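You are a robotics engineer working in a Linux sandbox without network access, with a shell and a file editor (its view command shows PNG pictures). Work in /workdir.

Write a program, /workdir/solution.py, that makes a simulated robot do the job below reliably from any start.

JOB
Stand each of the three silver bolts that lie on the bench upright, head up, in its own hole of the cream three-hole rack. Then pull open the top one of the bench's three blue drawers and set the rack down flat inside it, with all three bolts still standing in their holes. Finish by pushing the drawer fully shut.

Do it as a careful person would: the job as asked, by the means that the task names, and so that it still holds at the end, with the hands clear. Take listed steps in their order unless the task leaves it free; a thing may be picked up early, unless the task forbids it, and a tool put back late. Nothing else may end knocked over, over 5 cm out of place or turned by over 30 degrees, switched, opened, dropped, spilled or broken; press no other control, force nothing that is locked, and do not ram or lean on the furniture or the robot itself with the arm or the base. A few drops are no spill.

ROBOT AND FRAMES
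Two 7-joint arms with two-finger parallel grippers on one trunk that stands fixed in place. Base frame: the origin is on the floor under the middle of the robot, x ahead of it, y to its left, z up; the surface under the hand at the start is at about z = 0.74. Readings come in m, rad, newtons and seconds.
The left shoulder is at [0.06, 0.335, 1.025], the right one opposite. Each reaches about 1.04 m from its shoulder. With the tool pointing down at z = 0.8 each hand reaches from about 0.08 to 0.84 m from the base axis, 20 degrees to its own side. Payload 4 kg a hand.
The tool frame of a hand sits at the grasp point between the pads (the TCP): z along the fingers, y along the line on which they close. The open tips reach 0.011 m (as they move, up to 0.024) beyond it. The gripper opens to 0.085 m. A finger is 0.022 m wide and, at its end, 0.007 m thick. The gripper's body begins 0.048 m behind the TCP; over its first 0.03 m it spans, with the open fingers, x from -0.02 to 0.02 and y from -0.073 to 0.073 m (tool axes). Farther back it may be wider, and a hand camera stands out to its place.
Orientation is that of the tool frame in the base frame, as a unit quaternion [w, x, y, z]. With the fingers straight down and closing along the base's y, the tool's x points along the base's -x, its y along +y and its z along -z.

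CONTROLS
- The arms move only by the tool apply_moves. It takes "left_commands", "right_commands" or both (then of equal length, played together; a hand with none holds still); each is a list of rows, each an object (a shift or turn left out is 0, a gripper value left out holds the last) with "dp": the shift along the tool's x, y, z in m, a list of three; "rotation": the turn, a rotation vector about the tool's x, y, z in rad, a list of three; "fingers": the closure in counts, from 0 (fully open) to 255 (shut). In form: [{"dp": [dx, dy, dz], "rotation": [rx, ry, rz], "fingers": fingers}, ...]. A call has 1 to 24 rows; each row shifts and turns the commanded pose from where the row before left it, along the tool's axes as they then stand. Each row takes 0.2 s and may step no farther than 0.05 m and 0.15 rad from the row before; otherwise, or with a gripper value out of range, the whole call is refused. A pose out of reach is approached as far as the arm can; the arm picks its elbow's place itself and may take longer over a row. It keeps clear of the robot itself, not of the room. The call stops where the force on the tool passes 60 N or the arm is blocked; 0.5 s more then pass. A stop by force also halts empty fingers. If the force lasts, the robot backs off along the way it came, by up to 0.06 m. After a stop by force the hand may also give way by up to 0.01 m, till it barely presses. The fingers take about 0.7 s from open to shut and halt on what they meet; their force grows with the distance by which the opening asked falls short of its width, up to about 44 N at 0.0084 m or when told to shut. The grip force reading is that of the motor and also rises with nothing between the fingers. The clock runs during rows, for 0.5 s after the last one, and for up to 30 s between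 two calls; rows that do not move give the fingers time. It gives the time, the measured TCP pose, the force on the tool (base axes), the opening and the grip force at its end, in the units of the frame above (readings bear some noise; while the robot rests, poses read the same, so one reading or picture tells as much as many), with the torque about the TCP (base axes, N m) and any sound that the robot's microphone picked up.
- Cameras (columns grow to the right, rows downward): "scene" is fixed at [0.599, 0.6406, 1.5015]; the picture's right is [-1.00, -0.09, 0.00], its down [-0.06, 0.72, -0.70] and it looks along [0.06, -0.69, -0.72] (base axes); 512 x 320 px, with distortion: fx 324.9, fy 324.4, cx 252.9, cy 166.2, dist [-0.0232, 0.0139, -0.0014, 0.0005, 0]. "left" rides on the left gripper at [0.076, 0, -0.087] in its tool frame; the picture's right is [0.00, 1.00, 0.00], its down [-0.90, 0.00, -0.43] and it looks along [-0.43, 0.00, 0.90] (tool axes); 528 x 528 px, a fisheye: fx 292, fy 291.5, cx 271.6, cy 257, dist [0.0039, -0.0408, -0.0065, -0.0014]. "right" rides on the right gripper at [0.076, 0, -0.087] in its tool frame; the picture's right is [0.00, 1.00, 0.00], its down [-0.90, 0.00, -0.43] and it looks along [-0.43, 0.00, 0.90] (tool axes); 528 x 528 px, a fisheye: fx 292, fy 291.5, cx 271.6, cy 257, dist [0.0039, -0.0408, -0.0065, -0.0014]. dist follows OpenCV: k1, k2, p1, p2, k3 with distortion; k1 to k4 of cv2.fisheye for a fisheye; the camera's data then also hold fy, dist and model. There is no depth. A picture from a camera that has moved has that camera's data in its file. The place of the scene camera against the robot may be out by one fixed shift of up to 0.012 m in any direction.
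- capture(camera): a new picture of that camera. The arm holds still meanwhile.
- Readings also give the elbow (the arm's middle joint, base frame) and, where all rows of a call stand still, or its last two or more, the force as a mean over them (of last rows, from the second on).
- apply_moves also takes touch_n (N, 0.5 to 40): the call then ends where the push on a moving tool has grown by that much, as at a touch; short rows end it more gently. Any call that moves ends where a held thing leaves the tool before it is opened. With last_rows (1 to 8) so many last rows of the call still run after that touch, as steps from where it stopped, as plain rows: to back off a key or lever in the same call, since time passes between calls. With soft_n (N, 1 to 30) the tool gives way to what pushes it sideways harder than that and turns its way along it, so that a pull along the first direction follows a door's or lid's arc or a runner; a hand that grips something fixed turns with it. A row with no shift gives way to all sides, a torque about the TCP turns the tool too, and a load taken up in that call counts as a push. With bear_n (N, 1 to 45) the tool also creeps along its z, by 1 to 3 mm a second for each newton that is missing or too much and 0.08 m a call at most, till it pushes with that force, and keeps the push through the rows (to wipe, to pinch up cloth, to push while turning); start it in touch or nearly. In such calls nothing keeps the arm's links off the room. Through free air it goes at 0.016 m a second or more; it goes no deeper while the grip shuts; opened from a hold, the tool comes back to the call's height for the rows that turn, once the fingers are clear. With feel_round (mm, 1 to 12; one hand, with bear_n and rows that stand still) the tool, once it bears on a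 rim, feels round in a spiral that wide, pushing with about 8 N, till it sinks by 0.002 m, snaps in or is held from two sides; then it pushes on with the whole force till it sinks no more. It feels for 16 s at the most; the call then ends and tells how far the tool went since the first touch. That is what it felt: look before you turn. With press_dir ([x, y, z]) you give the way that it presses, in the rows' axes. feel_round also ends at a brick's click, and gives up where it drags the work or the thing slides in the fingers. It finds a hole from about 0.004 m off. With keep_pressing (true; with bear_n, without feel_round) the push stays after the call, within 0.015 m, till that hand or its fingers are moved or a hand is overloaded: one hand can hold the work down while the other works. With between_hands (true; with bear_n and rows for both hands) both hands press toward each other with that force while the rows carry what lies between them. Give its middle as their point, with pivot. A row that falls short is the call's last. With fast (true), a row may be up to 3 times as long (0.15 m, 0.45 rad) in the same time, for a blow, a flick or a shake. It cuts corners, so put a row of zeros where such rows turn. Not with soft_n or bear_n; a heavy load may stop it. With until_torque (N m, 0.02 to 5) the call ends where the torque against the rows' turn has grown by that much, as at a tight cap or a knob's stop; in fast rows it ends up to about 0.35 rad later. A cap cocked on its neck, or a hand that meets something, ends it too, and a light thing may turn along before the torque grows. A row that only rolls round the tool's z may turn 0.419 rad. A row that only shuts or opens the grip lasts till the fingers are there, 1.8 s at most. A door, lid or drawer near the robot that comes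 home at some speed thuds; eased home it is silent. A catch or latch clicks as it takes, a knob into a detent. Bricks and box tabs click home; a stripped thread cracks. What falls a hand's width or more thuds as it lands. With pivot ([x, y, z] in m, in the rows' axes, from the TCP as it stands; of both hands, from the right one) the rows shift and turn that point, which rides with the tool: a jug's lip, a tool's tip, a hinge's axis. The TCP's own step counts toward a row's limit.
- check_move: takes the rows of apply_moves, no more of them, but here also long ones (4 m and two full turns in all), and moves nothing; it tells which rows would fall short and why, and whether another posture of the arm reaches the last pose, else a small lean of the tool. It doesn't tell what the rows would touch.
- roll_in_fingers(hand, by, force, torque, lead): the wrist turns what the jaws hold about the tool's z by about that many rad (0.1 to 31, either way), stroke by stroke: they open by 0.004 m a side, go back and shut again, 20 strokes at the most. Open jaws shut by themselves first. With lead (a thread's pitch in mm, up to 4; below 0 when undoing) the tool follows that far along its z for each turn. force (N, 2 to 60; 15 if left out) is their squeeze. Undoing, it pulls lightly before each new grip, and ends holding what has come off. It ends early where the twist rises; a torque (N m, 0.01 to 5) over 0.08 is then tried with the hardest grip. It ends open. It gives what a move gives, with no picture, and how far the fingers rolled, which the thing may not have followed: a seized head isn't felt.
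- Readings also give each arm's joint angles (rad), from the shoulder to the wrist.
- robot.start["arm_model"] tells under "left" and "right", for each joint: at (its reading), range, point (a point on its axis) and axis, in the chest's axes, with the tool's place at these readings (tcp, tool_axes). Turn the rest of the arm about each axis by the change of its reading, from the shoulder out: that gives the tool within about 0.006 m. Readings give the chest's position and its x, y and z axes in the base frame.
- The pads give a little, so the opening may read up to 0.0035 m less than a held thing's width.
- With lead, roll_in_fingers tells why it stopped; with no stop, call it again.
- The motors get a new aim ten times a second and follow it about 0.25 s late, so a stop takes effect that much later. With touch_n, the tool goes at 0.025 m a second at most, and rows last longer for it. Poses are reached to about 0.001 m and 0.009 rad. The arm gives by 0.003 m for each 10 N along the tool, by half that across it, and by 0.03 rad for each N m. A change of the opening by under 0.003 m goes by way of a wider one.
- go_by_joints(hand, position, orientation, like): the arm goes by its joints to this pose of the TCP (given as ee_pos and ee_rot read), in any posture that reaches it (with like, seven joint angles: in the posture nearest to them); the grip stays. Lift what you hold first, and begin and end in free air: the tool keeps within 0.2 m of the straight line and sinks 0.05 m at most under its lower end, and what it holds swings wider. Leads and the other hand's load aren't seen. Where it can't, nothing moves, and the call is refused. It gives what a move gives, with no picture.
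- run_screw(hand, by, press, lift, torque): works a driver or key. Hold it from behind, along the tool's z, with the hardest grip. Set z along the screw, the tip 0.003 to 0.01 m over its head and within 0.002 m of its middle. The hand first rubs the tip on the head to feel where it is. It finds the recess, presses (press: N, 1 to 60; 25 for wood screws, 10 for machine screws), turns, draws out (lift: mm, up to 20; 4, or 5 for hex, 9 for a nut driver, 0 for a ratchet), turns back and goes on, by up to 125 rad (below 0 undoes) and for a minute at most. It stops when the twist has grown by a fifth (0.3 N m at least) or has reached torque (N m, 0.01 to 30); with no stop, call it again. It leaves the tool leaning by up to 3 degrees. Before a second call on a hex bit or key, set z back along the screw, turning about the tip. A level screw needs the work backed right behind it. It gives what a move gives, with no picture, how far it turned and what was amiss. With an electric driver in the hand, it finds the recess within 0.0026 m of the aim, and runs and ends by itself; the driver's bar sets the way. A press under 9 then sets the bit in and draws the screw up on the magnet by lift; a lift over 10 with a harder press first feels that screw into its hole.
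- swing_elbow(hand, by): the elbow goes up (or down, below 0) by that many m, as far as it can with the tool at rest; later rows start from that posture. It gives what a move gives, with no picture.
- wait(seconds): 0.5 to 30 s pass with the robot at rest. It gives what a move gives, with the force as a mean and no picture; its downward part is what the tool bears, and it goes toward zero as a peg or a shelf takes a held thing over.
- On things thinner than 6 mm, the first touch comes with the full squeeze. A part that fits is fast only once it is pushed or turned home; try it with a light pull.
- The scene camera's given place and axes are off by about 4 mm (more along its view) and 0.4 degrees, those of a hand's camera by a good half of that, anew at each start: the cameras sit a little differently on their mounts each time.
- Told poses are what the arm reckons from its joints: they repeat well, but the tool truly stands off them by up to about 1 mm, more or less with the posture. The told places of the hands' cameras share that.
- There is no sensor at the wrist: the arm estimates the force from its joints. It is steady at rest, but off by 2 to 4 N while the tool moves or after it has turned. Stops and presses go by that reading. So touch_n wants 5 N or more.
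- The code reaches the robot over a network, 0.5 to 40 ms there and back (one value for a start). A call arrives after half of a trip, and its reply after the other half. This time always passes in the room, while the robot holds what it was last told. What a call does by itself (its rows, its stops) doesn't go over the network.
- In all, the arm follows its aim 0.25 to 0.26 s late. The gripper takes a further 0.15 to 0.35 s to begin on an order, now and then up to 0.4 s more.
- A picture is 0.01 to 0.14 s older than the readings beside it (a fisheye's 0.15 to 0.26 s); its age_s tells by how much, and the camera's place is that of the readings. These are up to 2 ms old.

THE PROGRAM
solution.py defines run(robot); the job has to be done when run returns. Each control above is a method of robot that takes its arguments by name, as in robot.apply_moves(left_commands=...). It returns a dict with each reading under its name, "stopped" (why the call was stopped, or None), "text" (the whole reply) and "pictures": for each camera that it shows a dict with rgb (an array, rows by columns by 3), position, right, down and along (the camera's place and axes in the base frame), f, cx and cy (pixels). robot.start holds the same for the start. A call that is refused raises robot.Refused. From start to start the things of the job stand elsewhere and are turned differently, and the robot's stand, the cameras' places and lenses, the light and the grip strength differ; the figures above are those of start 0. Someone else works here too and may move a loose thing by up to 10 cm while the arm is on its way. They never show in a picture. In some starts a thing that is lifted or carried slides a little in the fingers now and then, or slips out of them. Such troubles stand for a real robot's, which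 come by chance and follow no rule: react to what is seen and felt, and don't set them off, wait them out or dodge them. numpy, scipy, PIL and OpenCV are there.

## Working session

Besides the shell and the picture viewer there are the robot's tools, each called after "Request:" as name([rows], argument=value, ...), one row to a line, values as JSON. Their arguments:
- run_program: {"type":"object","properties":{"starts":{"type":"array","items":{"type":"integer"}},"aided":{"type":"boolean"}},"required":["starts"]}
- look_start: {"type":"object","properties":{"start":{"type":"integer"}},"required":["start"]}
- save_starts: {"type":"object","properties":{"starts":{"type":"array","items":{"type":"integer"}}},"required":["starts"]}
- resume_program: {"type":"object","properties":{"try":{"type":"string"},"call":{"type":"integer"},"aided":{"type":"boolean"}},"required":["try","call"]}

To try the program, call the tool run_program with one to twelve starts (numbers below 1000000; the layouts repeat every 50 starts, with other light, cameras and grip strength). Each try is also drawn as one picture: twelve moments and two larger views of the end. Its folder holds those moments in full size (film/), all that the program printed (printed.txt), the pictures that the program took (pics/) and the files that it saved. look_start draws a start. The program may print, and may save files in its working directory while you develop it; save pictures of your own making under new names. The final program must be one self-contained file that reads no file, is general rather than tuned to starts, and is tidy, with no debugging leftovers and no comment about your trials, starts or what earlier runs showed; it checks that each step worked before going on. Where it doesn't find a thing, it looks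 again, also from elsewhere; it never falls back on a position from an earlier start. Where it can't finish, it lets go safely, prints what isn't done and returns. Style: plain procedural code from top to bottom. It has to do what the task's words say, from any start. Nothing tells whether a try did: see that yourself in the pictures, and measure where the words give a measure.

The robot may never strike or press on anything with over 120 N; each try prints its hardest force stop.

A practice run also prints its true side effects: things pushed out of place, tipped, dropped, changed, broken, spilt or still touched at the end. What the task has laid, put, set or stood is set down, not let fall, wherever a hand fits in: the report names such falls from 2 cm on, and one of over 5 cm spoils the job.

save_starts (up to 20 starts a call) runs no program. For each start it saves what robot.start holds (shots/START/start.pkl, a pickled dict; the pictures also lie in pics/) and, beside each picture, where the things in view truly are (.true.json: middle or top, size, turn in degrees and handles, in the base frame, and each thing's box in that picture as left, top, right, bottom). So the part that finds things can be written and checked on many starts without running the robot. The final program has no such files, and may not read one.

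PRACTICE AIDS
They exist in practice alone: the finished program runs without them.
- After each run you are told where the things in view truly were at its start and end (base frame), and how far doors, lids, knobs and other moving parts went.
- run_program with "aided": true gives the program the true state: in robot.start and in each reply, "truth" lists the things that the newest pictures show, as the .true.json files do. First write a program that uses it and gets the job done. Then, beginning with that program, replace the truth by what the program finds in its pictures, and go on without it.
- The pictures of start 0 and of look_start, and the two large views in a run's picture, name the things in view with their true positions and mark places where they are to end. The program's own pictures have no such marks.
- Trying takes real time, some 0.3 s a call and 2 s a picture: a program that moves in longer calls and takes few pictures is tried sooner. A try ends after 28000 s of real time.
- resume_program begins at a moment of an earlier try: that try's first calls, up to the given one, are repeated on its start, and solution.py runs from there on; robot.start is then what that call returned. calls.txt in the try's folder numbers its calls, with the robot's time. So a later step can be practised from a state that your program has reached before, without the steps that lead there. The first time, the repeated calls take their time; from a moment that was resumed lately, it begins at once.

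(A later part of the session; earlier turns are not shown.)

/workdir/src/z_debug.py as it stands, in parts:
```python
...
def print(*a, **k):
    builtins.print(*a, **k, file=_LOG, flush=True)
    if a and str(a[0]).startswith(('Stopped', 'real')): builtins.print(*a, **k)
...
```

View /workdir/tmp/p43.png

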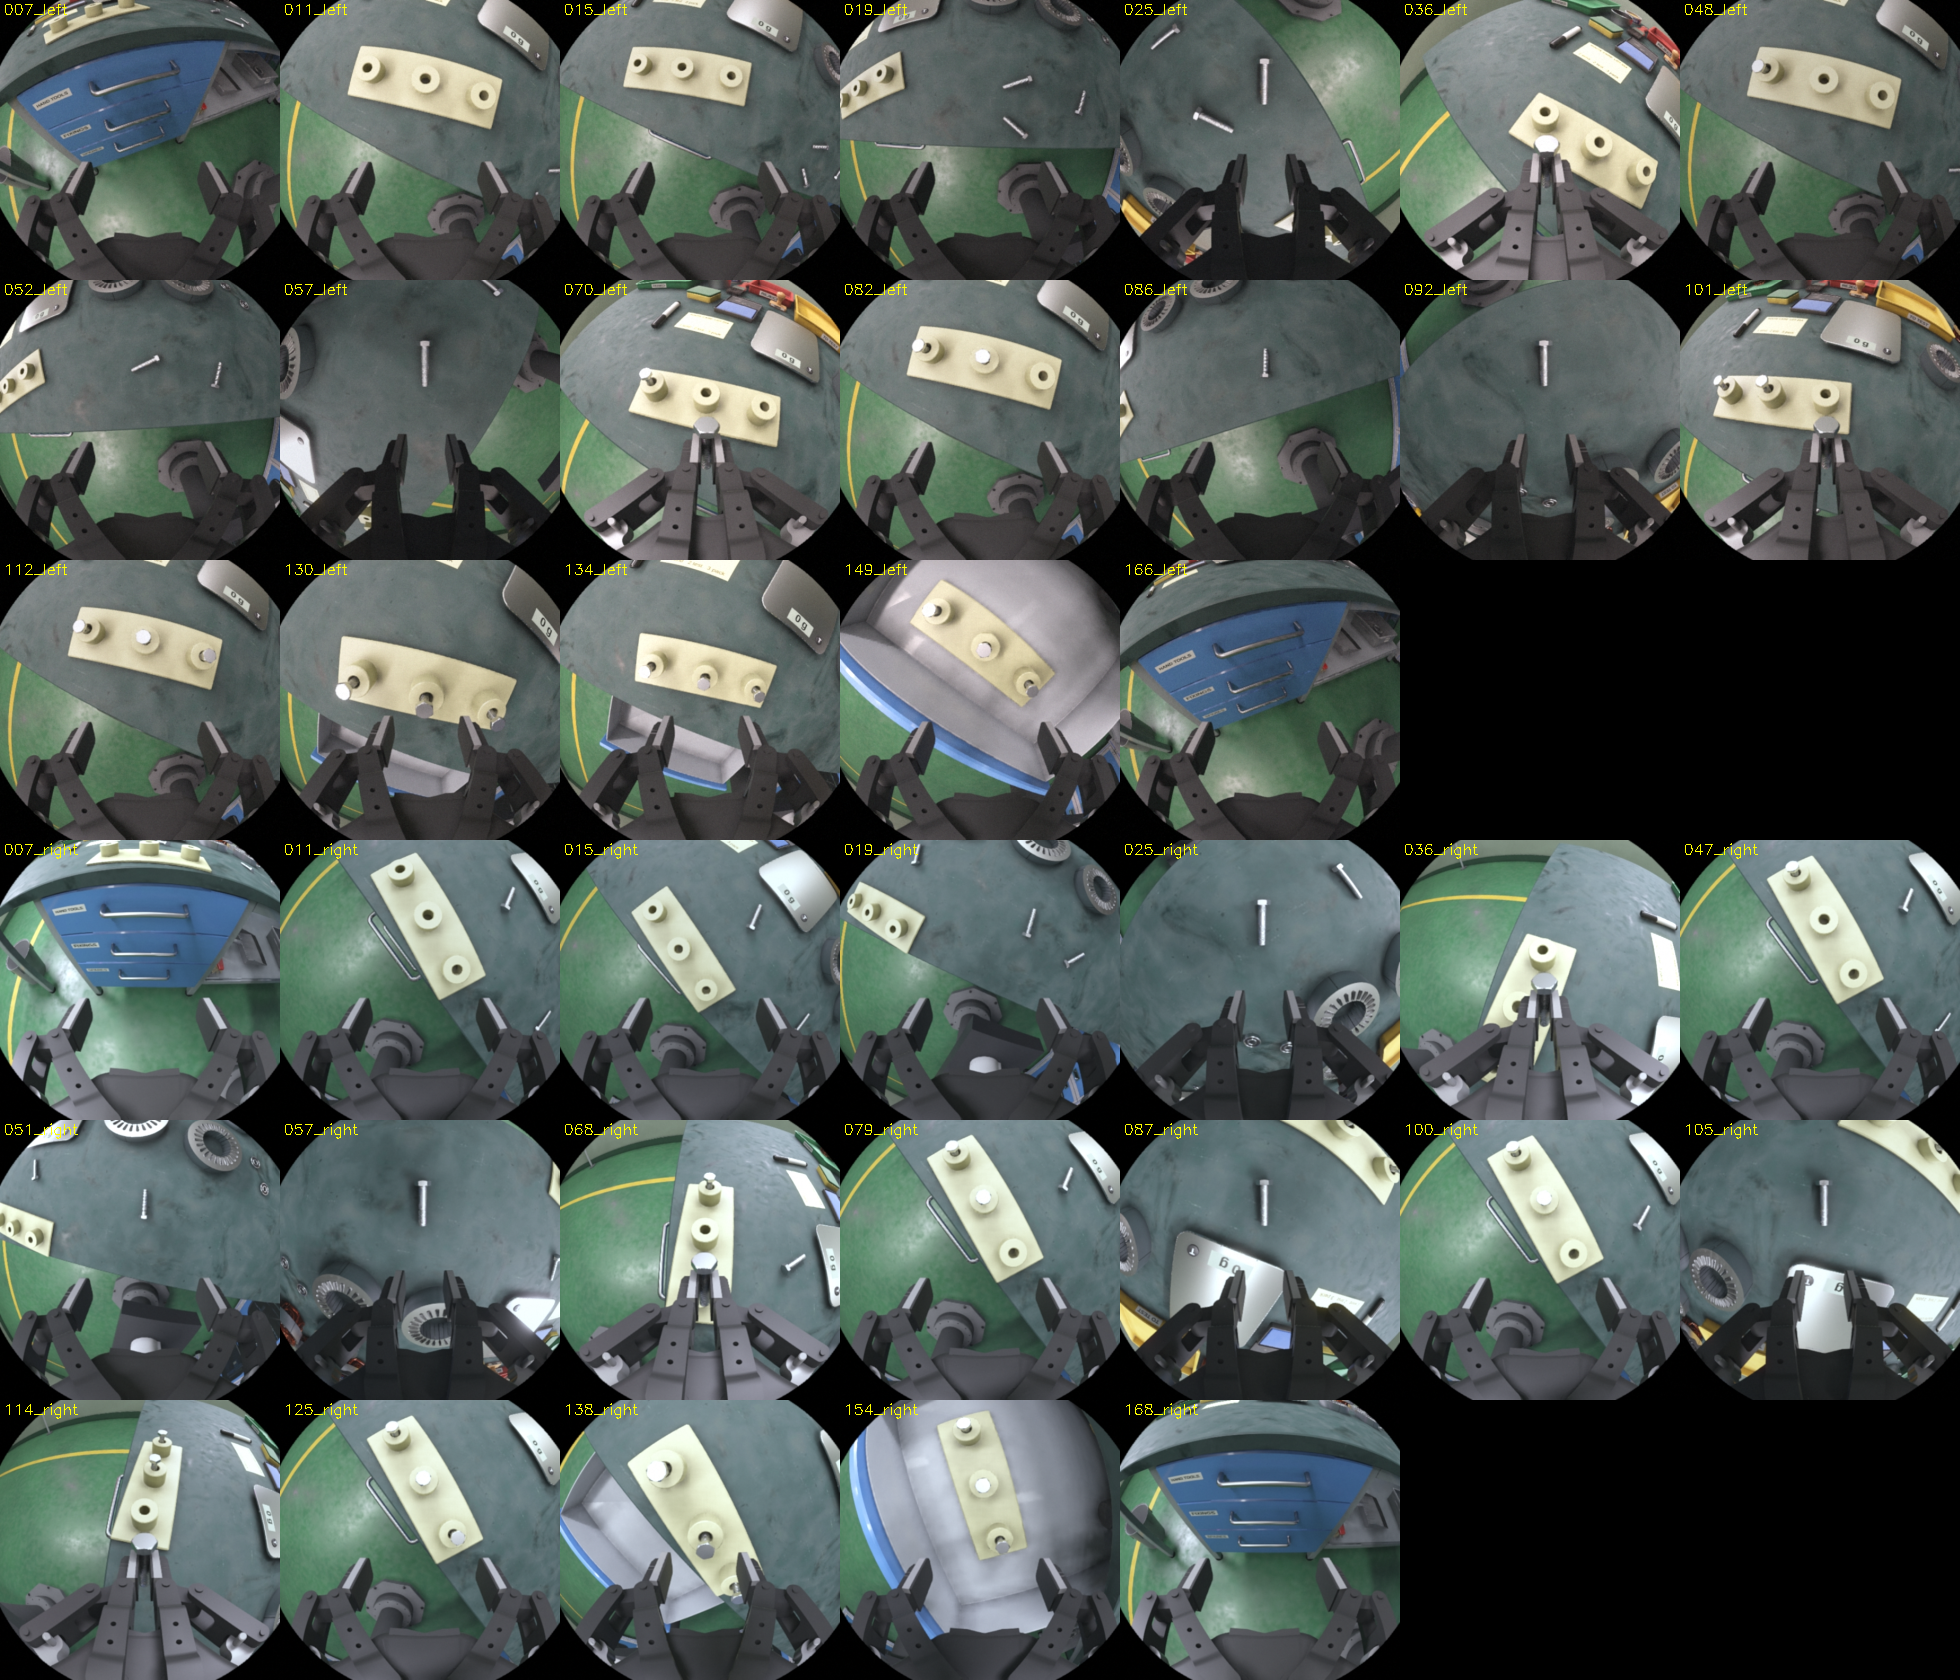

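View /workdir/tmp/p46.png

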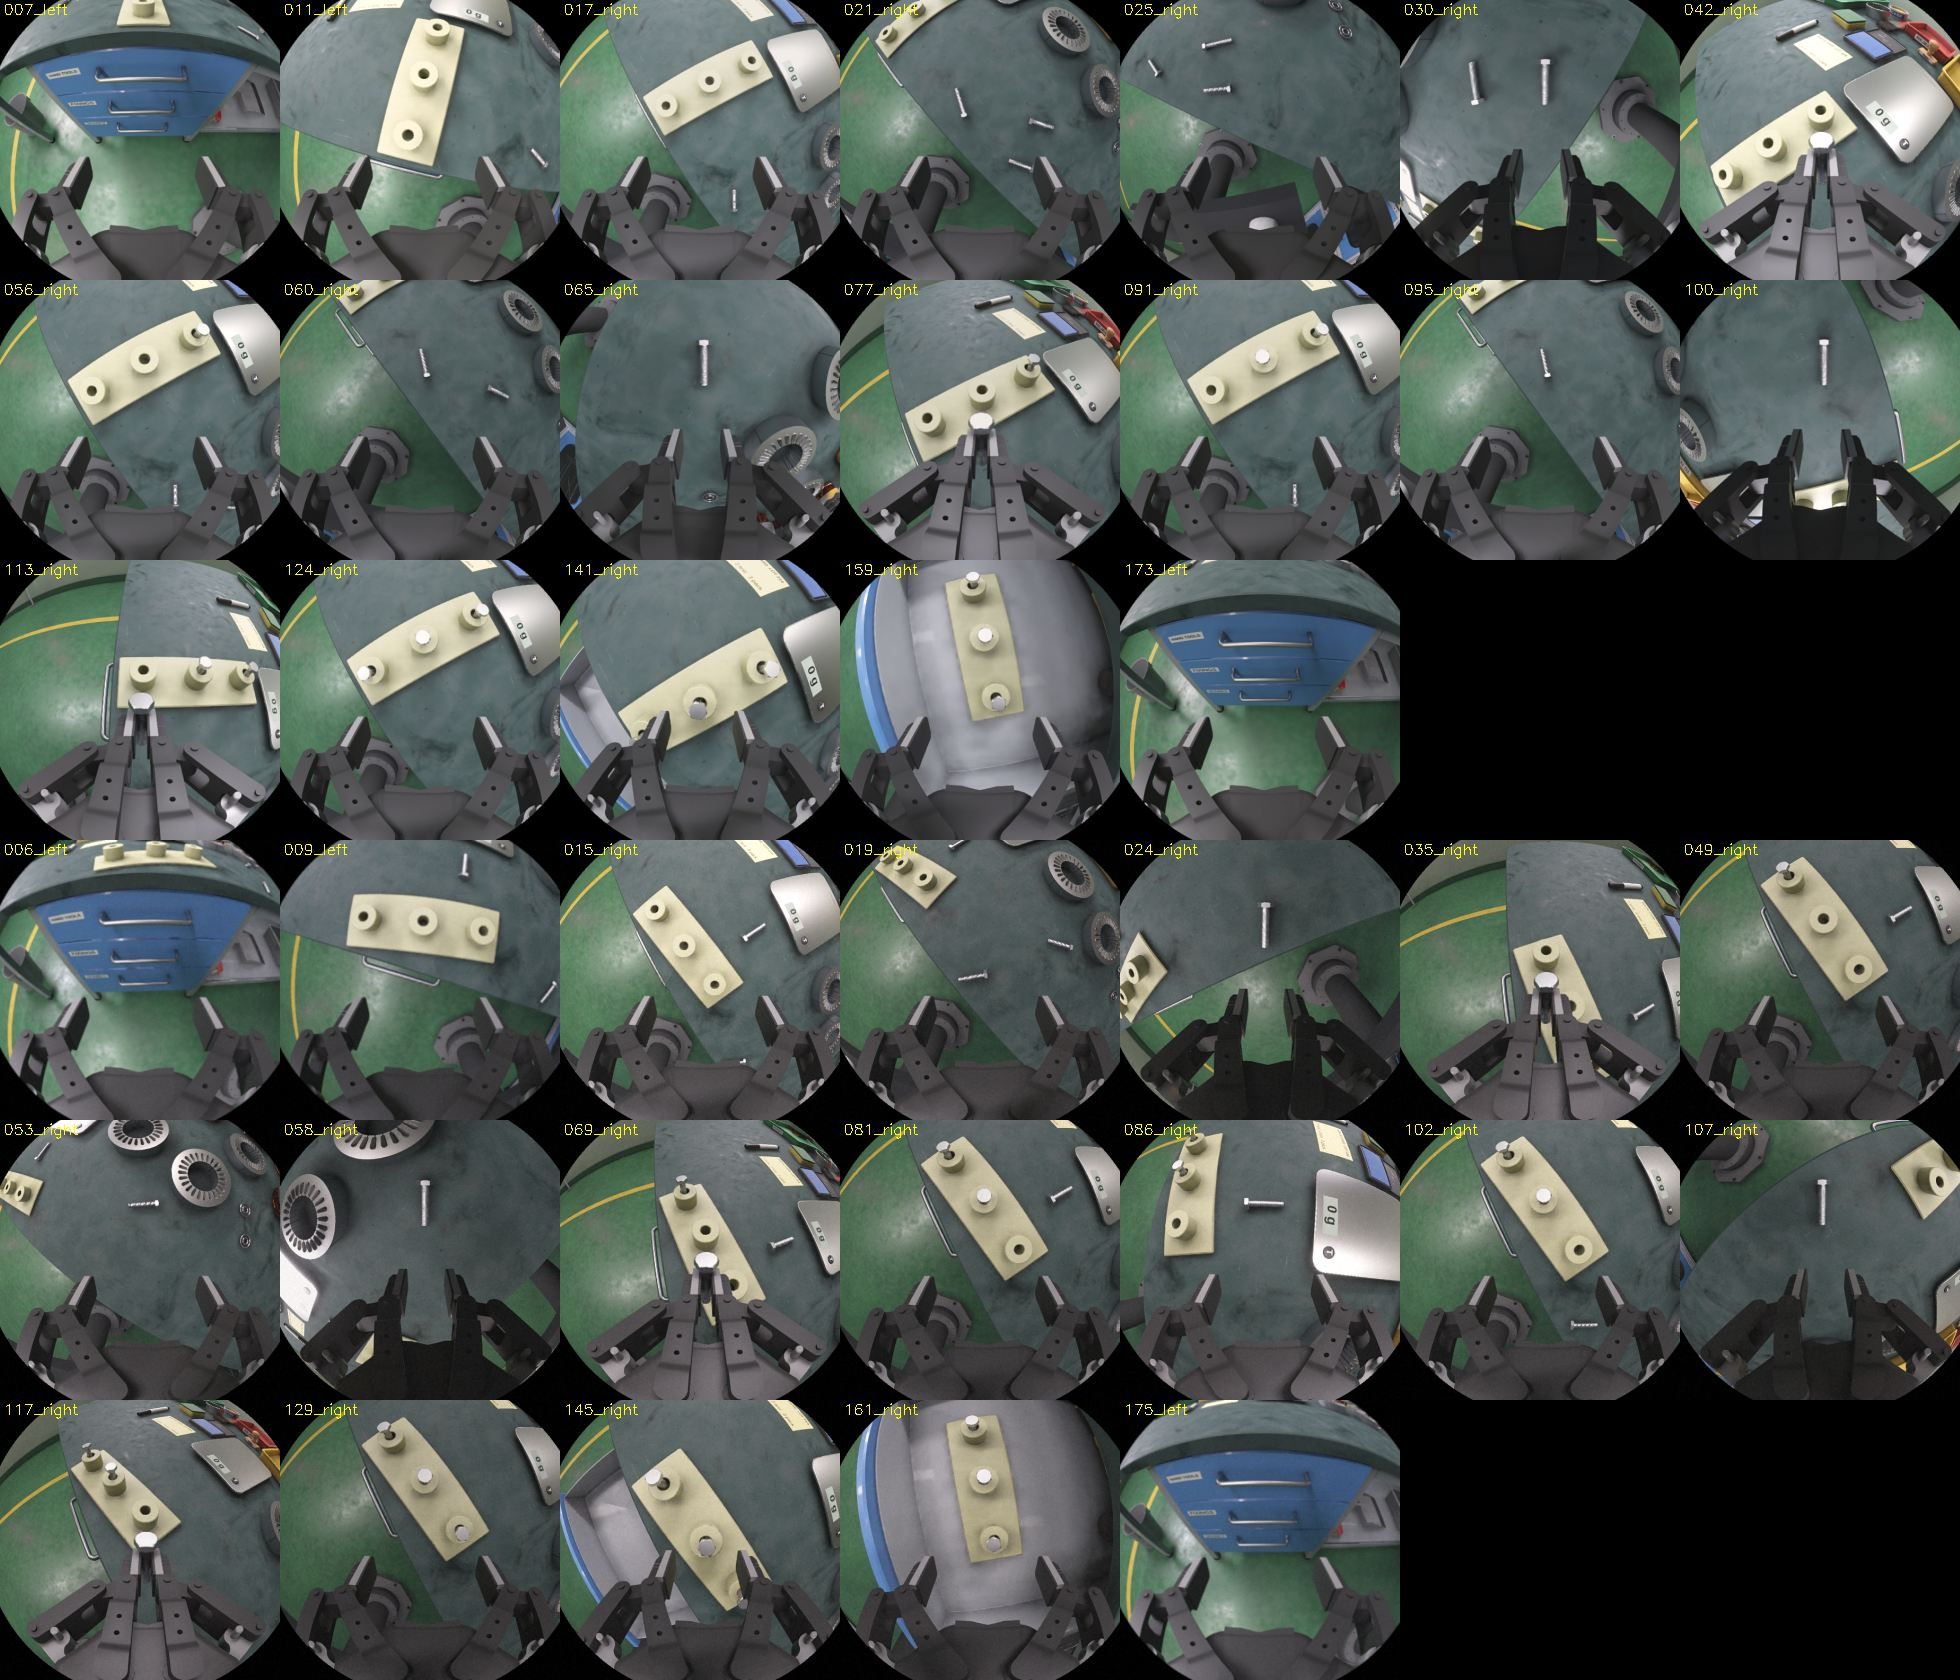

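```bash
cd /workdir && cp solution.py tmp/final_solution.py && cat > tmp/v.py <<'E'
import glob,os
ev={40:['056','133','215'],41:['126'],42:['030'],44:['027','139'],45:['087'],48:['024'],49:['025']}
for s,names in ev.items():
    f=[os.path.basename(p)[:3] for p in sorted(glob.glob(f'runs/029_start{s}/pics/*.png')) if '/000_' not in p]
    calls=[l.split() for l in open(f'runs/029_start{s}/calls.txt')]
    caps=[i for i,c in enumerate(calls) if c[3]=='capture']
    for n in names:
        k=f.index(n); a,b=caps[k],caps[k+1]
        print(s,n,' '.join(f"{calls[i][0]}:{calls[i][3][0]}{float(calls[i][1])-float(calls[i-1][1]):.1f}" for i in range(a,b+1)))
E
python3 tmp/v.py
```

```text
40 056 43:c0.0 44:a1.3 45:a0.9 46:a0.7 47:a0.8 48:a1.7 49:a1.3 50:a1.2 51:a1.3 52:a0.9 53:a1.5 54:a2.0 55:w1.1 56:c0.0
40 133 107:c0.0 108:a1.3 109:a1.7 110:a0.7 111:a0.8 112:a1.7 113:a1.9 114:a1.7 115:a0.9 116:a1.1 117:a1.7 118:w1.1 119:c0.0
40 215 180:c0.0 181:a0.8 182:a0.9 183:a0.8 184:a2.3 185:a1.6 186:a3.4 187:a2.0 188:a1.1 189:a1.5 190:a1.3 191:w1.2 192:c0.0
41 126 101:c0.0 102:a0.7 103:a0.9 104:a2.3 105:a1.8 106:a3.3 107:a1.1 108:a1.1 109:a1.7 110:a1.1 111:w1.1 112:c0.0
42 030 22:c0.1 23:a2.0 24:a0.9 25:a0.7 26:a1.7 27:a1.4 28:a0.9 29:a1.9 30:a1.6 31:a2.1 32:w1.2 33:c0.0
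44 027 20:c0.0 21:a1.3 22:a1.0 23:a1.7 24:a1.3 25:a1.0 26:a2.2 27:a1.7 28:a4.1 29:w1.2 30:c0.0
44 139 112:c0.0 113:a1.4 114:a0.9 115:a0.7 116:a0.8 117:a1.7 118:a1.4 119:a1.1 120:a0.9 121:a1.9 122:a3.0 123:w1.1 124:c0.0
45 087 67:c0.0 68:a1.4 69:a0.9 70:a0.7 71:a1.7 72:a1.1 73:a1.3 74:a1.0 75:a1.4 76:a4.6 77:w1.1 78:c0.0
48 024 18:c0.0 19:a1.2 20:a1.0 21:a0.7 22:a1.8 23:a1.3 24:a1.3 25:a0.9 26:a1.7 27:a4.1 28:w1.2 29:c0.0
49 025 19:c0.1 20:a1.5 21:a1.0 22:a0.7 23:a1.5 24:a1.7 25:a1.4 26:a1.3 27:a0.9 28:a1.5 29:a2.7 30:w1.1 31:c0.1
```

```bash
cd /workdir && cat > solution.py <<'E'
def run(robot):
    s = robot.start
    print("stopped:", s.get("stopped"))
    for h in ("left", "right"):
        print(h, s[h + "_ee_pos"], s[h + "_opening"], s[h + "_finger_force"])
    print([l for l in s.get("text", "").splitlines() if "sound" in l.lower() or "thud" in l.lower()])
E
```

```text
(no output)
```

Request:
resume_program(try="029_start42", call=28)

```text
start 42: the program ran to its end; ended at 63 s after 0 calls; force stops 0; side effects: bolt is still touched; picture: runs/030_start42/film.png
truly, at the start (base frame, m): bolt middle [0.581, -0.278, 0.749], turned -176.0 degrees; first rack hole top [0.897, -0.097, 0.748], turned 68.0 degrees; bolt middle [0.723, -0.32, 0.749], turned -91.0 degrees; second rack hole top [0.818, -0.066, 0.748], turned 68.0 degrees; bolt middle [0.564, -0.361, 0.749], turned 151.0 degrees; third rack hole top [0.739, -0.035, 0.748], turned 68.0 degrees; top bench drawer middle [0.928, -0.079, 0.604], slid to 0.0 (shut 0.0, open 0.42); rotor rack middle [0.818, -0.066, 0.76], turned 68.0 degrees; bare stator core middle [0.74, -0.487, 0.76], turned -144.0 degrees; ball bearing middle [0.605, -0.59, 0.745], turned -1.0 degrees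; ball bearing middle [0.675, -0.598, 0.745], turned 131.0 degrees; bare stator core middle [0.86, -0.382, 0.76], turned -57.0 degrees
truly, at the end (base frame, m): bolt middle [0.581, -0.278, 0.749], turned -176.0 degrees; first rack hole top [0.897, -0.097, 0.748], turned 68.0 degrees; bolt middle [0.723, -0.32, 0.749], turned -91.0 degrees; second rack hole top [0.818, -0.066, 0.748], turned 68.0 degrees; bolt middle [0.565, -0.361, 0.779], turned 151.0 degrees; third rack hole top [0.739, -0.035, 0.748], turned 68.0 degrees; top bench drawer middle [0.928, -0.079, 0.604], slid to 0.0 (shut 0.0, open 0.42); rotor rack middle [0.818, -0.066, 0.76], turned 68.0 degrees; bare stator core middle [0.74, -0.487, 0.76], turned -144.0 degrees; ball bearing middle [0.605, -0.59, 0.745], turned -1.0 degrees; ball bearing middle [0.675, -0.598, 0.745], turned 131.0 degrees; bare stator core middle [0.86, -0.382, 0.76], turned -57.0 degrees; bare stator core middle [0.82, -0.639, 0.76], turned 137.0 degrees; wound stator middle [0.696, -0.767, 0.793], turned -116.0 degrees
truly, parts that move: top bench drawer slides from 0 (shut) to 420 (open) mm: 0 at the start, 0 to 0 on the way, 0 at the end; tester power switch turns from 0 (shut) to 90 (open) degrees: 0 at the start, 0 to 0 on the way, 0 at the end; kitchen scale tare button slides from 0 (shut) to 2 (open) mm: -0 at the start, -0 to -0 on the way, -0 at the end
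stopped: None
left [0.3408, 0.7199, 1.0067] 0.0851 0.0
right [0.5731, -0.3654, 0.7977] 0.0095 37.4
[]
```

Request:
resume_program(try="029_start42", call=29)

```text
start 42: the program ran to its end; ended at 65 s after 0 calls; force stops 0; side effects: none; picture: runs/031_start42/film.png
truly, at the start (base frame, m): bolt middle [0.581, -0.278, 0.749], turned -176.0 degrees; first rack hole top [0.897, -0.097, 0.748], turned 68.0 degrees; bolt middle [0.723, -0.32, 0.749], turned -91.0 degrees; second rack hole top [0.818, -0.066, 0.748], turned 68.0 degrees; bolt middle [0.564, -0.361, 0.749], turned 151.0 degrees; third rack hole top [0.739, -0.035, 0.748], turned 68.0 degrees; top bench drawer middle [0.928, -0.079, 0.604], slid to 0.0 (shut 0.0, open 0.42); rotor rack middle [0.818, -0.066, 0.76], turned 68.0 degrees; bare stator core middle [0.74, -0.487, 0.76], turned -144.0 degrees; ball bearing middle [0.605, -0.59, 0.745], turned -1.0 degrees; ball bearing middle [0.675, -0.598, 0.745], turned 131.0 degrees; bare stator core middle [0.86, -0.382, 0.76], turned -57.0 degrees
truly, at the end (base frame, m): bolt middle [0.581, -0.278, 0.749], turned -176.0 degrees; first rack hole top [0.897, -0.097, 0.748], turned 68.0 degrees; bolt middle [0.723, -0.32, 0.749], turned -91.0 degrees; second rack hole top [0.818, -0.066, 0.748], turned 68.0 degrees; bolt middle [0.603, -0.333, 0.746], turned 155.0 degrees; third rack hole top [0.739, -0.035, 0.748], turned 68.0 degrees; top bench drawer middle [0.928, -0.079, 0.604], slid to 0.0 (shut 0.0, open 0.42); rotor rack middle [0.818, -0.066, 0.76], turned 68.0 degrees; bare stator core middle [0.86, -0.382, 0.76], turned -57.0 degrees; bare stator core middle [0.74, -0.487, 0.76], turned -144.0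 degrees; kitchen scale tare button middle [0.933, -0.247, 0.759], slid to -0.0 (shut 0.0, open 0.002); ball bearing middle [0.675, -0.598, 0.745], turned 131.0 degrees; ball bearing middle [0.605, -0.59, 0.745], turned -1.0 degrees; kitchen scale middle [1.032, -0.269, 0.749], turned -135.0 degrees; bare stator core middle [0.82, -0.639, 0.76], turned 137.0 degrees
truly, parts that move: top bench drawer slides from 0 (shut) to 420 (open) mm: 0 at the start, 0 to 0 on the way, 0 at the end; kitchen scale tare button slides from 0 (shut) to 2 (open) mm: -0 at the start, -0 to -0 on the way, -0 at the end
stopped: stopped in row 7 (right hand): the held thing left the tool; the commanded pose is now the measured one
left [0.3406, 0.7204, 1.0067] 0.0851 0.0
right [0.6789, -0.249, 0.8238] 0.0 30.2
[]
```

Request:
resume_program(try="029_start40", call=49)

```text
start 40: the program ran to its end; ended at 90 s after 0 calls; force stops 0; side effects: bolt is still touched; picture: runs/032_start40/film.png
truly, at the start (base frame, m): bolt middle [0.8, -0.19, 0.749], turned -133.0 degrees; first rack hole top [0.9, 0.015, 0.748], turned -175.0 degrees; bolt middle [0.831, -0.264, 0.749], turned -86.0 degrees; second rack hole top [0.909, -0.07, 0.748], turned -175.0 degrees; bolt middle [0.631, -0.448, 0.749], turned -37.0 degrees; third rack hole top [0.917, -0.155, 0.748], turned -175.0 degrees; top bench drawer middle [0.892, -0.185, 0.604], slid to 0.0 (shut 0.0, open 0.42); rotor rack middle [0.909, -0.07, 0.76], turned -175.0 degrees
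truly, at the end (base frame, m): bolt middle [0.897, 0.014, 0.777], turned -171.0 degrees; first rack hole top [0.9, 0.015, 0.748], turned -174.0 degrees; bolt middle [0.831, -0.264, 0.749], turned -86.0 degrees; second rack hole top [0.909, -0.07, 0.748], turned -174.0 degrees; bolt middle [0.799, -0.19, 0.749], turned -133.0 degrees; third rack hole top [0.917, -0.155, 0.748], turned -174.0 degrees; top bench drawer middle [0.892, -0.185, 0.604], slid to 0.0 (shut 0.0, open 0.42); rotor rack middle [0.909, -0.07, 0.76], turned -174.0 degrees; kitchen scale tare button middle [0.897, -0.353, 0.759], slid to -0.0 (shut 0.0, open 0.002); kitchen scale middle [0.997, -0.375, 0.749], turned -135.0 degrees; bare stator core middle [0.825, -0.488, 0.76], turned -57.0 degrees; route card middle [1.103, -0.184, 0.74], turned -132.0 degrees; middle bench drawer middle [0.891, -0.184, 0.454], slid to 0.0 (shut 0.0, open 0.42); ink pad middle [1.168, -0.317, 0.748], turned -135.0 degrees; marker pen middle [1.184, -0.103, 0.749], turned 143.0 degrees; bare stator core middle [0.704, -0.593, 0.76], turned -144.0 degrees
truly, parts that move: top bench drawer slides from 0 (shut) to 420 (open) mm: 0 at the start, 0 to 0 on the way, 0 at the end; kitchen scale tare button slides from 0 (shut) to 2 (open) mm: -0 at the start, -0 to -0 on the way, -0 at the end; middle bench drawer slides from 0 (shut) to 420 (open) mm: 0 at the start, 0 to 0 on the way, 0 at the end
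stopped: None
left [0.3394, 0.7204, 1.0045] 0.0851 0.1
right [0.798, -0.1932, 0.7668] 0.0095 30.8
[]
```

Request:
resume_program(try="029_start40", call=113)

```text
start 40: the program ran to its end; ended at 187 s after 0 calls; force stops 0; side effects: bolt is still touched; bolt is still touched; picture: runs/033_start40/film.png
truly, at the start (base frame, m): bolt middle [0.8, -0.19, 0.749], turned -133.0 degrees; first rack hole top [0.9, 0.015, 0.748], turned -175.0 degrees; bolt middle [0.831, -0.264, 0.749], turned -86.0 degrees; second rack hole top [0.909, -0.07, 0.748], turned -175.0 degrees; bolt middle [0.631, -0.448, 0.749], turned -37.0 degrees; third rack hole top [0.917, -0.155, 0.748], turned -175.0 degrees; top bench drawer middle [0.892, -0.185, 0.604], slid to 0.0 (shut 0.0, open 0.42); rotor rack middle [0.909, -0.07, 0.76], turned -175.0 degrees
truly, at the end (base frame, m): bolt middle [0.897, 0.015, 0.777], turned -171.0 degrees; first rack hole top [0.9, 0.015, 0.748], turned -175.0 degrees; bolt middle [0.832, -0.264, 0.749], turned -85.0 degrees; second rack hole top [0.908, -0.07, 0.748], turned -175.0 degrees; bolt middle [0.821, -0.224, 0.749], turned -157.0 degrees; third rack hole top [0.916, -0.154, 0.748], turned -175.0 degrees; top bench drawer middle [0.892, -0.185, 0.604], slid to 0.0 (shut 0.0, open 0.42); rotor rack middle [0.908, -0.07, 0.76], turned -175.0 degrees; kitchen scale tare button middle [0.897, -0.353, 0.759], slid to -0.0 (shut 0.0, open 0.002); kitchen scale middle [0.997, -0.375, 0.749], turned -135.0 degrees; bare stator core middle [0.825, -0.488, 0.76], turned -57.0 degrees; route card middle [1.103, -0.184, 0.74], turned -132.0 degrees; ink pad middle [1.168, -0.317, 0.748], turned -135.0 degrees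; middle bench drawer middle [0.891, -0.184, 0.454], slid to 0.0 (shut 0.0, open 0.42); bare stator core middle [0.704, -0.593, 0.76], turned -144.0 degrees; marker pen middle [1.184, -0.103, 0.749], turned 143.0 degrees
truly, parts that move: top bench drawer slides from 0 (shut) to 420 (open) mm: 0 at the start, 0 to 0 on the way, 0 at the end; kitchen scale tare button slides from 0 (shut) to 2 (open) mm: -0 at the start, -0 to -0 on the way, -0 at the end; middle bench drawer slides from 0 (shut) to 420 (open) mm: 0 at the start, 0 to 0 on the way, 0 at the end
stopped: None
left [0.3392, 0.7204, 1.0046] 0.0851 0.1
right [0.8306, -0.2661, 0.7658] 0.0574 30.7
[]
```

Request:
resume_program(try="029_start40", call=186)

```text
start 40: the program ran to its end; ended at 317 s after 0 calls; force stops 0; side effects: rotor rack is still touched; picture: runs/034_start40/film.png
truly, at the start (base frame, m): bolt middle [0.8, -0.19, 0.749], turned -133.0 degrees; first rack hole top [0.9, 0.015, 0.748], turned -175.0 degrees; bolt middle [0.831, -0.264, 0.749], turned -86.0 degrees; second rack hole top [0.909, -0.07, 0.748], turned -175.0 degrees; bolt middle [0.631, -0.448, 0.749], turned -37.0 degrees; third rack hole top [0.917, -0.155, 0.748], turned -175.0 degrees; top bench drawer middle [0.892, -0.185, 0.604], slid to 0.0 (shut 0.0, open 0.42); rotor rack middle [0.909, -0.07, 0.76], turned -175.0 degrees
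truly, at the end (base frame, m): bolt middle [0.823, -0.091, 0.777], turned 166.0 degrees; first rack hole top [0.826, -0.092, 0.748], turned 162.0 degrees; bolt middle [0.761, -0.322, 0.749], turned -71.0 degrees; second rack hole top [0.799, -0.172, 0.748], turned 162.0 degrees; bolt middle [0.654, -0.263, 0.749], turned -174.0 degrees; third rack hole top [0.773, -0.253, 0.748], turned 162.0 degrees; top bench drawer middle [0.709, -0.002, 0.604], slid to 0.2587 (shut 0.0, open 0.42); rotor rack middle [0.799, -0.172, 0.76], turned 162.0 degrees; top bench drawer top [0.75, -0.043, 0.567], turned 135.0 degrees; kitchen scale tare button middle [0.897, -0.353, 0.759], slid to -0.0 (shut 0.0, open 0.002); kitchen scale middle [0.997, -0.375, 0.749], turned -135.0 degrees; route card middle [1.103, -0.184, 0.74], turned -132.0 degrees; bare stator core middle [0.825, -0.488, 0.76], turned -57.0 degrees; middle bench drawer middle [0.891, -0.184, 0.454], slid to 0.0 (shut 0.0, open 0.42); ink pad middle [1.168, -0.317, 0.748], turned -135.0 degrees; marker pen middle [1.184, -0.103, 0.749], turned 143.0 degrees
truly, parts that move: top bench drawer slides from 0 (shut) to 420 (open) mm: 0 at the start, 0 to 258.7 on the way, 258.7 at the end; kitchen scale tare button slides from 0 (shut) to 2 (open) mm: -0 at the start, -0 to -0 on the way, -0 at the end; middle bench drawer slides from 0 (shut) to 420 (open) mm: 0 at the start, 0 to 0 on the way, 0 at the end
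stopped: None
left [0.3411, 0.7191, 1.0066] 0.0323 0.0
right [0.7926, -0.1731, 0.7776] 0.0388 30.4
[]
```

Request:
resume_program(try="029_start41", call=106)

```text
start 41: the program ran to its end; ended at 200 s after 0 calls; force stops 0; side effects: rotor rack is still touched; picture: runs/035_start41/film.png
truly, at the start (base frame, m): bolt middle [0.632, -0.165, 0.749], turned 79.0 degrees; first rack hole top [0.844, -0.109, 0.748], turned -14.0 degrees; bolt middle [0.626, -0.384, 0.749], turned -31.0 degrees; second rack hole top [0.865, -0.027, 0.748], turned -14.0 degrees; bolt middle [0.517, -0.295, 0.749], turned -106.0 degrees; third rack hole top [0.887, 0.055, 0.748], turned -14.0 degrees; top bench drawer middle [0.892, -0.114, 0.604], slid to 0.0 (shut 0.0, open 0.42); rotor rack middle [0.865, -0.027, 0.76], turned -14.0 degrees
truly, at the end (base frame, m): bolt middle [0.692, -0.188, 0.777], turned 158.0 degrees; first rack hole top [0.696, -0.187, 0.748], turned -37.0 degrees; bolt middle [0.745, -0.12, 0.777], turned 157.0 degrees; second rack hole top [0.747, -0.119, 0.748], turned -37.0 degrees; bolt middle [0.795, -0.05, 0.777], turned 172.0 degrees; third rack hole top [0.799, -0.052, 0.748], turned -37.0 degrees; top bench drawer middle [0.709, 0.069, 0.604], slid to 0.2599 (shut 0.0, open 0.42); rotor rack middle [0.747, -0.119, 0.76], turned -37.0 degrees; top bench drawer top [0.75, 0.028, 0.567], turned 135.0 degrees; kitchen scale tare button middle [0.897, -0.282, 0.759], slid to -0.0 (shut 0.0, open 0.002); bare stator core middle [0.825, -0.417, 0.76], turned -57.0 degrees; kitchen scale middle [0.997, -0.304, 0.749], turned -135.0 degrees; middle bench drawer middle [0.891, -0.113, 0.454], slid to 0.0 (shut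 0.0, open 0.42); route card middle [1.103, -0.113, 0.74], turned -132.0 degrees; bare stator core middle [0.704, -0.523, 0.76], turned -144.0 degrees; ink pad middle [1.168, -0.246, 0.748], turned -135.0 degrees
truly, parts that move: top bench drawer slides from 0 (shut) to 420 (open) mm: 0 at the start, 0 to 259.9 on the way, 259.9 at the end; tester power switch turns from 0 (shut) to 90 (open) degrees: 0 at the start, 0 to 0 on the way, 0 at the end; kitchen scale tare button slides from 0 (shut) to 2 (open) mm: -0 at the start, -0 to -0 on the way, -0 at the end; middle bench drawer slides from 0 (shut) to 420 (open) mm: 0 at the start, 0 to 0 on the way, 0 at the end
stopped: None
left [0.3434, 0.7194, 1.0072] 0.032 0.1
right [0.7406, -0.1214, 0.7767] 0.0396 34.0
[]
```

Request:
resume_program(try="029_start44", call=26)

```text
start 44: the program ran to its end; ended at 60 s after 0 calls; force stops 0; side effects: none; picture: runs/036_start44/film.png
truly, at the start (base frame, m): bolt middle [0.481, -0.313, 0.749], turned 13.0 degrees; first rack hole top [0.943, -0.058, 0.748], turned 114.0 degrees; bolt middle [0.788, -0.272, 0.749], turned -100.0 degrees; second rack hole top [0.865, -0.093, 0.748], turned 114.0 degrees; bolt middle [0.576, -0.208, 0.749], turned -175.0 degrees; third rack hole top [0.788, -0.128, 0.748], turned 114.0 degrees; top bench drawer middle [0.892, -0.114, 0.604], slid to 0.0 (shut 0.0, open 0.42); rotor rack middle [0.865, -0.093, 0.76], turned 114.0 degrees; bare stator core middle [0.704, -0.523, 0.76], turned -144.0 degrees; bare stator core middle [0.825, -0.417, 0.76], turned -57.0 degrees; ball bearing middle [0.569, -0.626, 0.745], turned -1.0 degrees; ball bearing middle [0.64, -0.633, 0.745], turned 131.0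 degrees; kitchen scale tare button middle [0.897, -0.282, 0.759], slid to -0.0 (shut 0.0, open 0.002)
truly, at the end (base frame, m): bolt middle [0.496, -0.309, 0.746], turned 72.0 degrees; first rack hole top [0.943, -0.058, 0.748], turned 114.0 degrees; bolt middle [0.788, -0.272, 0.749], turned -100.0 degrees; second rack hole top [0.865, -0.093, 0.748], turned 114.0 degrees; bolt middle [0.576, -0.208, 0.749], turned -175.0 degrees; third rack hole top [0.788, -0.128, 0.748], turned 114.0 degrees; top bench drawer middle [0.892, -0.114, 0.604], slid to 0.0 (shut 0.0, open 0.42); rotor rack middle [0.865, -0.093, 0.76], turned 114.0 degrees; bare stator core middle [0.704, -0.523, 0.76], turned -144.0 degrees; bare stator core middle [0.825, -0.417, 0.76], turned -57.0 degrees; ball bearing middle [0.569, -0.626, 0.745], turned -1.0 degrees; ball bearing middle [0.64, -0.633, 0.745], turned 131.0 degrees
truly, parts that move: top bench drawer slides from 0 (shut) to 420 (open) mm: 0 at the start, 0 to 0 on the way, 0 at the end; kitchen scale tare button slides from 0 (shut) to 2 (open) mm: -0 at the start, -0 to -0 on the way, -0 at the end; tester power switch turns from 0 (shut) to 90 (open) degrees: 0 at the start, 0 to 0 on the way, 0 at the end
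stopped: stopped in row 9 (right hand): the held thing left the tool; the commanded pose is now the measured one
left [0.3379, 0.719, 1.0048] 0.0853 0.0
right [0.5504, -0.2773, 0.8389] 0.0 25.3
[]
```

Request:
resume_program(try="029_start44", call=120)

```text
start 44: the program ran to its end; ended at 220 s after 0 calls; force stops 0; side effects: none; picture: runs/037_start44/film.png
truly, at the start (base frame, m): bolt middle [0.481, -0.313, 0.749], turned 13.0 degrees; first rack hole top [0.943, -0.058, 0.748], turned 114.0 degrees; bolt middle [0.788, -0.272, 0.749], turned -100.0 degrees; second rack hole top [0.865, -0.093, 0.748], turned 114.0 degrees; bolt middle [0.576, -0.208, 0.749], turned -175.0 degrees; third rack hole top [0.788, -0.128, 0.748], turned 114.0 degrees; top bench drawer middle [0.892, -0.114, 0.604], slid to 0.0 (shut 0.0, open 0.42); rotor rack middle [0.865, -0.093, 0.76], turned 114.0 degrees; bare stator core middle [0.704, -0.523, 0.76], turned -144.0 degrees; bare stator core middle [0.825, -0.417, 0.76], turned -57.0 degrees; ball bearing middle [0.569, -0.626, 0.745], turned -1.0 degrees; ball bearing middle [0.64, -0.633, 0.745], turned 131.0 degrees; kitchen scale tare button middle [0.897, -0.282, 0.759], slid to -0.0 (shut 0.0, open 0.002)
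truly, at the end (base frame, m): bolt middle [0.943, -0.059, 0.777], turned 49.0 degrees; first rack hole top [0.943, -0.058, 0.748], turned 114.0 degrees; bolt middle [0.731, -0.238, 0.749], turned -96.0 degrees; second rack hole top [0.865, -0.093, 0.748], turned 114.0 degrees; bolt middle [0.575, -0.213, 0.748], turned -179.0 degrees; third rack hole top [0.788, -0.128, 0.748], turned 114.0 degrees; top bench drawer middle [0.892, -0.114, 0.604], slid to 0.0 (shut 0.0, open 0.42); rotor rack middle [0.865, -0.093, 0.76], turned 114.0 degrees; bare stator core middle [0.825, -0.417, 0.76], turned -57.0 degrees; kitchen scale tare button middle [0.897, -0.282, 0.759], slid to -0.0 (shut 0.0, open 0.002); bare stator core middle [0.704, -0.523, 0.76], turned -144.0 degrees; kitchen scale middle [0.997, -0.304, 0.749], turned -135.0 degrees; ball bearing middle [0.64, -0.633, 0.745], turned 131.0 degrees
truly, parts that move: top bench drawer slides from 0 (shut) to 420 (open) mm: 0 at the start, 0 to 0 on the way, 0 at the end; kitchen scale tare button slides from 0 (shut) to 2 (open) mm: -0 at the start, -0 to -0 on the way, -0 at the end; middle bench drawer slides from 0 (shut) to 420 (open) mm: 0 at the start, 0 to 0 on the way, 0 at the end
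stopped: None
left [0.3376, 0.7192, 1.0054] 0.0853 0.0
right [0.6366, -0.2514, 0.8274] 0.0319 0.1
[]
```

Request:
resume_program(try="029_start45", call=74)

```text
start 45: the program ran to its end; ended at 141 s after 0 calls; force stops 0; side effects: none; picture: runs/038_start45/film.png
truly, at the start (base frame, m): bolt middle [0.043, -0.739, 0.749], turned -127.0 degrees; first rack hole top [0.576, -0.652, 0.748], turned 83.0 degrees; bolt middle [0.174, -0.751, 0.749], turned -79.0 degrees; second rack hole top [0.491, -0.642, 0.748], turned 83.0 degrees; bolt middle [0.448, -0.792, 0.749], turned -66.0 degrees; third rack hole top [0.407, -0.631, 0.748], turned 83.0 degrees; top bench drawer middle [0.5, -0.762, 0.604], slid to 0.0 (shut 0.0, open 0.42); rotor rack middle [0.491, -0.642, 0.76], turned 83.0 degrees; bare stator core middle [0.079, -0.918, 0.76], turned 171.0 degrees; ball bearing middle [-0.09, -0.895, 0.745], turned -46.0 degrees; ball bearing middle [-0.045, -0.95, 0.745], turned 86.0 degrees; bare stator core middle [0.239, -0.928, 0.76], turned -102.0 degrees; bare stator core middle [0.028, -1.081, 0.76], turned 92.0 degrees; kitchen scale tare button middle [0.385, -0.884, 0.759], slid to -0.0 (shut 0.0, open 0.002); wound stator middle [-0.15, -1.085, 0.793], turned -161.0 degrees
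truly, at the end (base frame, m): bolt middle [0.573, -0.651, 0.777], turned 178.0 degrees; first rack hole top [0.576, -0.652, 0.748], turned 83.0 degrees; bolt middle [0.488, -0.639, 0.777], turned 146.0 degrees; second rack hole top [0.491, -0.642, 0.748], turned 83.0 degrees; bolt middle [0.377, -0.778, 0.749], turned -74.0 degrees; third rack hole top [0.407, -0.631, 0.748], turned 83.0 degrees; top bench drawer middle [0.5, -0.762, 0.604], slid to 0.0 (shut 0.0, open 0.42); rotor rack middle [0.491, -0.642, 0.76], turned 83.0 degrees; kitchen scale tare button middle [0.385, -0.884, 0.759], slid to -0.0 (shut 0.0, open 0.002); kitchen scale middle [0.44, -0.97, 0.749], turned -180.0 degrees; route card middle [0.65, -0.91, 0.74], turned -177.0 degrees; bare stator core middle [0.239, -0.928, 0.76], turned -102.0 degrees; ink pad middle [0.602, -1.05, 0.748], turned -180.0 degrees; marker pen middle [0.765, -0.91, 0.749], turned 98.0 degrees; middle bench drawer middle [0.5, -0.76, 0.454], slid to 0.0 (shut 0.0, open 0.42); rubber stamp middle [0.5, -1.17, 0.779], turned -180.0 degrees
truly, parts that move: top bench drawer slides from 0 (shut) to 420 (open) mm: 0 at the start, 0 to 0 on the way, 0 at the end; kitchen scale tare button slides from 0 (shut) to 2 (open) mm: -0 at the start, -0 to -0 on the way, -0 at the end; middle bench drawer slides from 0 (shut) to 420 (open) mm: 0 at the start, 0 to 0 on the way, 0 at the end
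stopped: None
left [0.3406, 0.7198, 1.0041] 0.0853 0.1
right [0.4453, -0.7846, 0.8274] 0.0319 0.2
[]
```

Request:
resume_program(try="029_start48", call=25)

```text
start 48: the program ran to its end; ended at 49 s after 0 calls; force stops 0; side effects: none; picture: runs/039_start48/film.png
truly, at the start (base frame, m): bolt middle [0.163, -0.57, 0.749], turned -91.0 degrees; first rack hole top [0.621, -0.616, 0.748], turned 108.0 degrees; bolt middle [0.241, -0.657, 0.749], turned 19.0 degrees; second rack hole top [0.54, -0.643, 0.748], turned 108.0 degrees; bolt middle [0.288, -0.781, 0.749], turned 177.0 degrees; third rack hole top [0.459, -0.67, 0.748], turned 108.0 degrees; top bench drawer middle [0.55, -0.712, 0.604], slid to 0.0 (shut 0.0, open 0.42); rotor rack middle [0.54, -0.643, 0.76], turned 108.0 degrees; kitchen scale tare button middle [0.435, -0.834, 0.759], slid to -0.0 (shut 0.0, open 0.002); bare stator core middle [0.288, -0.878, 0.76], turned -102.0 degrees; kitchen scale middle [0.49, -0.92, 0.749], turned 180.0 degrees
truly, at the end (base frame, m): bolt middle [0.163, -0.57, 0.749], turned -91.0 degrees; first rack hole top [0.621, -0.616, 0.748], turned 108.0 degrees; bolt middle [0.23, -0.587, 0.749], turned 38.0 degrees; second rack hole top [0.54, -0.643, 0.748], turned 108.0 degrees; bolt middle [0.288, -0.781, 0.749], turned 177.0 degrees; third rack hole top [0.459, -0.67, 0.748], turned 108.0 degrees; top bench drawer middle [0.55, -0.712, 0.604], slid to 0.0 (shut 0.0, open 0.42); rotor rack middle [0.54, -0.643, 0.76], turned 108.0 degrees; bare stator core middle [0.288, -0.878, 0.76], turned -102.0 degrees; bare stator core middle [0.128, -0.868, 0.76], turned 171.0 degrees; kitchen scale tare button middle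 [0.435, -0.834, 0.759], slid to -0.0 (shut 0.0, open 0.002); ball bearing middle [0.005, -0.9, 0.745], turned 86.0 degrees; kitchen scale middle [0.49, -0.92, 0.749], turned 180.0 degrees; bare stator core middle [0.078, -1.031, 0.76], turned 92.0 degrees
truly, parts that move: top bench drawer slides from 0 (shut) to 420 (open) mm: 0 at the start, 0 to 0 on the way, 0 at the end; kitchen scale tare button slides from 0 (shut) to 2 (open) mm: -0 at the start, -0 to -0 on the way, -0 at the end; middle bench drawer slides from 0 (shut) to 420 (open) mm: 0 at the start, 0 to 0 on the way, 0 at the end
stopped: None
left [0.3388, 0.7199, 1.0051] 0.0852 0.1
right [0.2319, -0.6597, 0.8292] 0.0319 0.1
[]
```

Request:
resume_program(try="029_start49", call=27)

```text
start 49: the program ran to its end; ended at 56 s after 0 calls; force stops 0; side effects: none; picture: runs/040_start49/film.png
truly, at the start (base frame, m): bolt middle [0.787, 0.519, 0.749], turned -142.0 degrees; first rack hole top [0.81, 0.72, 0.748], turned 115.0 degrees; bolt middle [0.655, 0.477, 0.749], turned 148.0 degrees; second rack hole top [0.733, 0.684, 0.748], turned 115.0 degrees; bolt middle [0.788, 0.196, 0.749], turned 83.0 degrees; third rack hole top [0.656, 0.647, 0.748], turned 115.0 degrees; top bench drawer middle [0.762, 0.55, 0.604], slid to 0.0 (shut 0.0, open 0.42); rotor rack middle [0.733, 0.684, 0.76], turned 115.0 degrees
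truly, at the end (base frame, m): bolt middle [0.787, 0.519, 0.749], turned -142.0 degrees; first rack hole top [0.81, 0.72, 0.748], turned 115.0 degrees; bolt middle [0.714, 0.512, 0.749], turned 125.0 degrees; second rack hole top [0.733, 0.684, 0.748], turned 115.0 degrees; bolt middle [0.788, 0.196, 0.749], turned 83.0 degrees; third rack hole top [0.656, 0.647, 0.748], turned 115.0 degrees; top bench drawer middle [0.762, 0.55, 0.604], slid to 0.0 (shut 0.0, open 0.42); rotor rack middle [0.733, 0.684, 0.76], turned 115.0 degrees; kitchen scale tare button middle [0.884, 0.435, 0.759], slid to -0.0 (shut 0.0, open 0.002); kitchen scale middle [0.97, 0.49, 0.749], turned -90.0 degrees; bare stator core middle [0.928, 0.288, 0.76], turned -12.0 degrees; route card middle [0.91, 0.7, 0.74], turned -87.0 degrees; middle bench drawer middle [0.76, 0.55, 0.454], slid to 0.0 (shut 0.0, open 0.42); ink pad middle [1.05, 0.652, 0.748], turned -90.0 degrees; marker pen middle [0.91, 0.815, 0.749], turned -172.0 degrees; bare stator core middle [0.918, 0.128, 0.76], turned -99.0 degrees
truly, parts that move: top bench drawer slides from 0 (shut) to 420 (open) mm: 0 at the start, 0 to 0 on the way, 0 at the end; kitchen scale tare button slides from 0 (shut) to 2 (open) mm: -0 at the start, -0 to -0 on the way, -0 at the end; middle bench drawer slides from 0 (shut) to 420 (open) mm: 0 at the start, 0 to 0 on the way, 0 at the end
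stopped: None
left [0.6631, 0.4726, 0.8269] 0.032 0.1
right [0.3387, -0.7199, 1.0045] 0.085 0.0
[]
```

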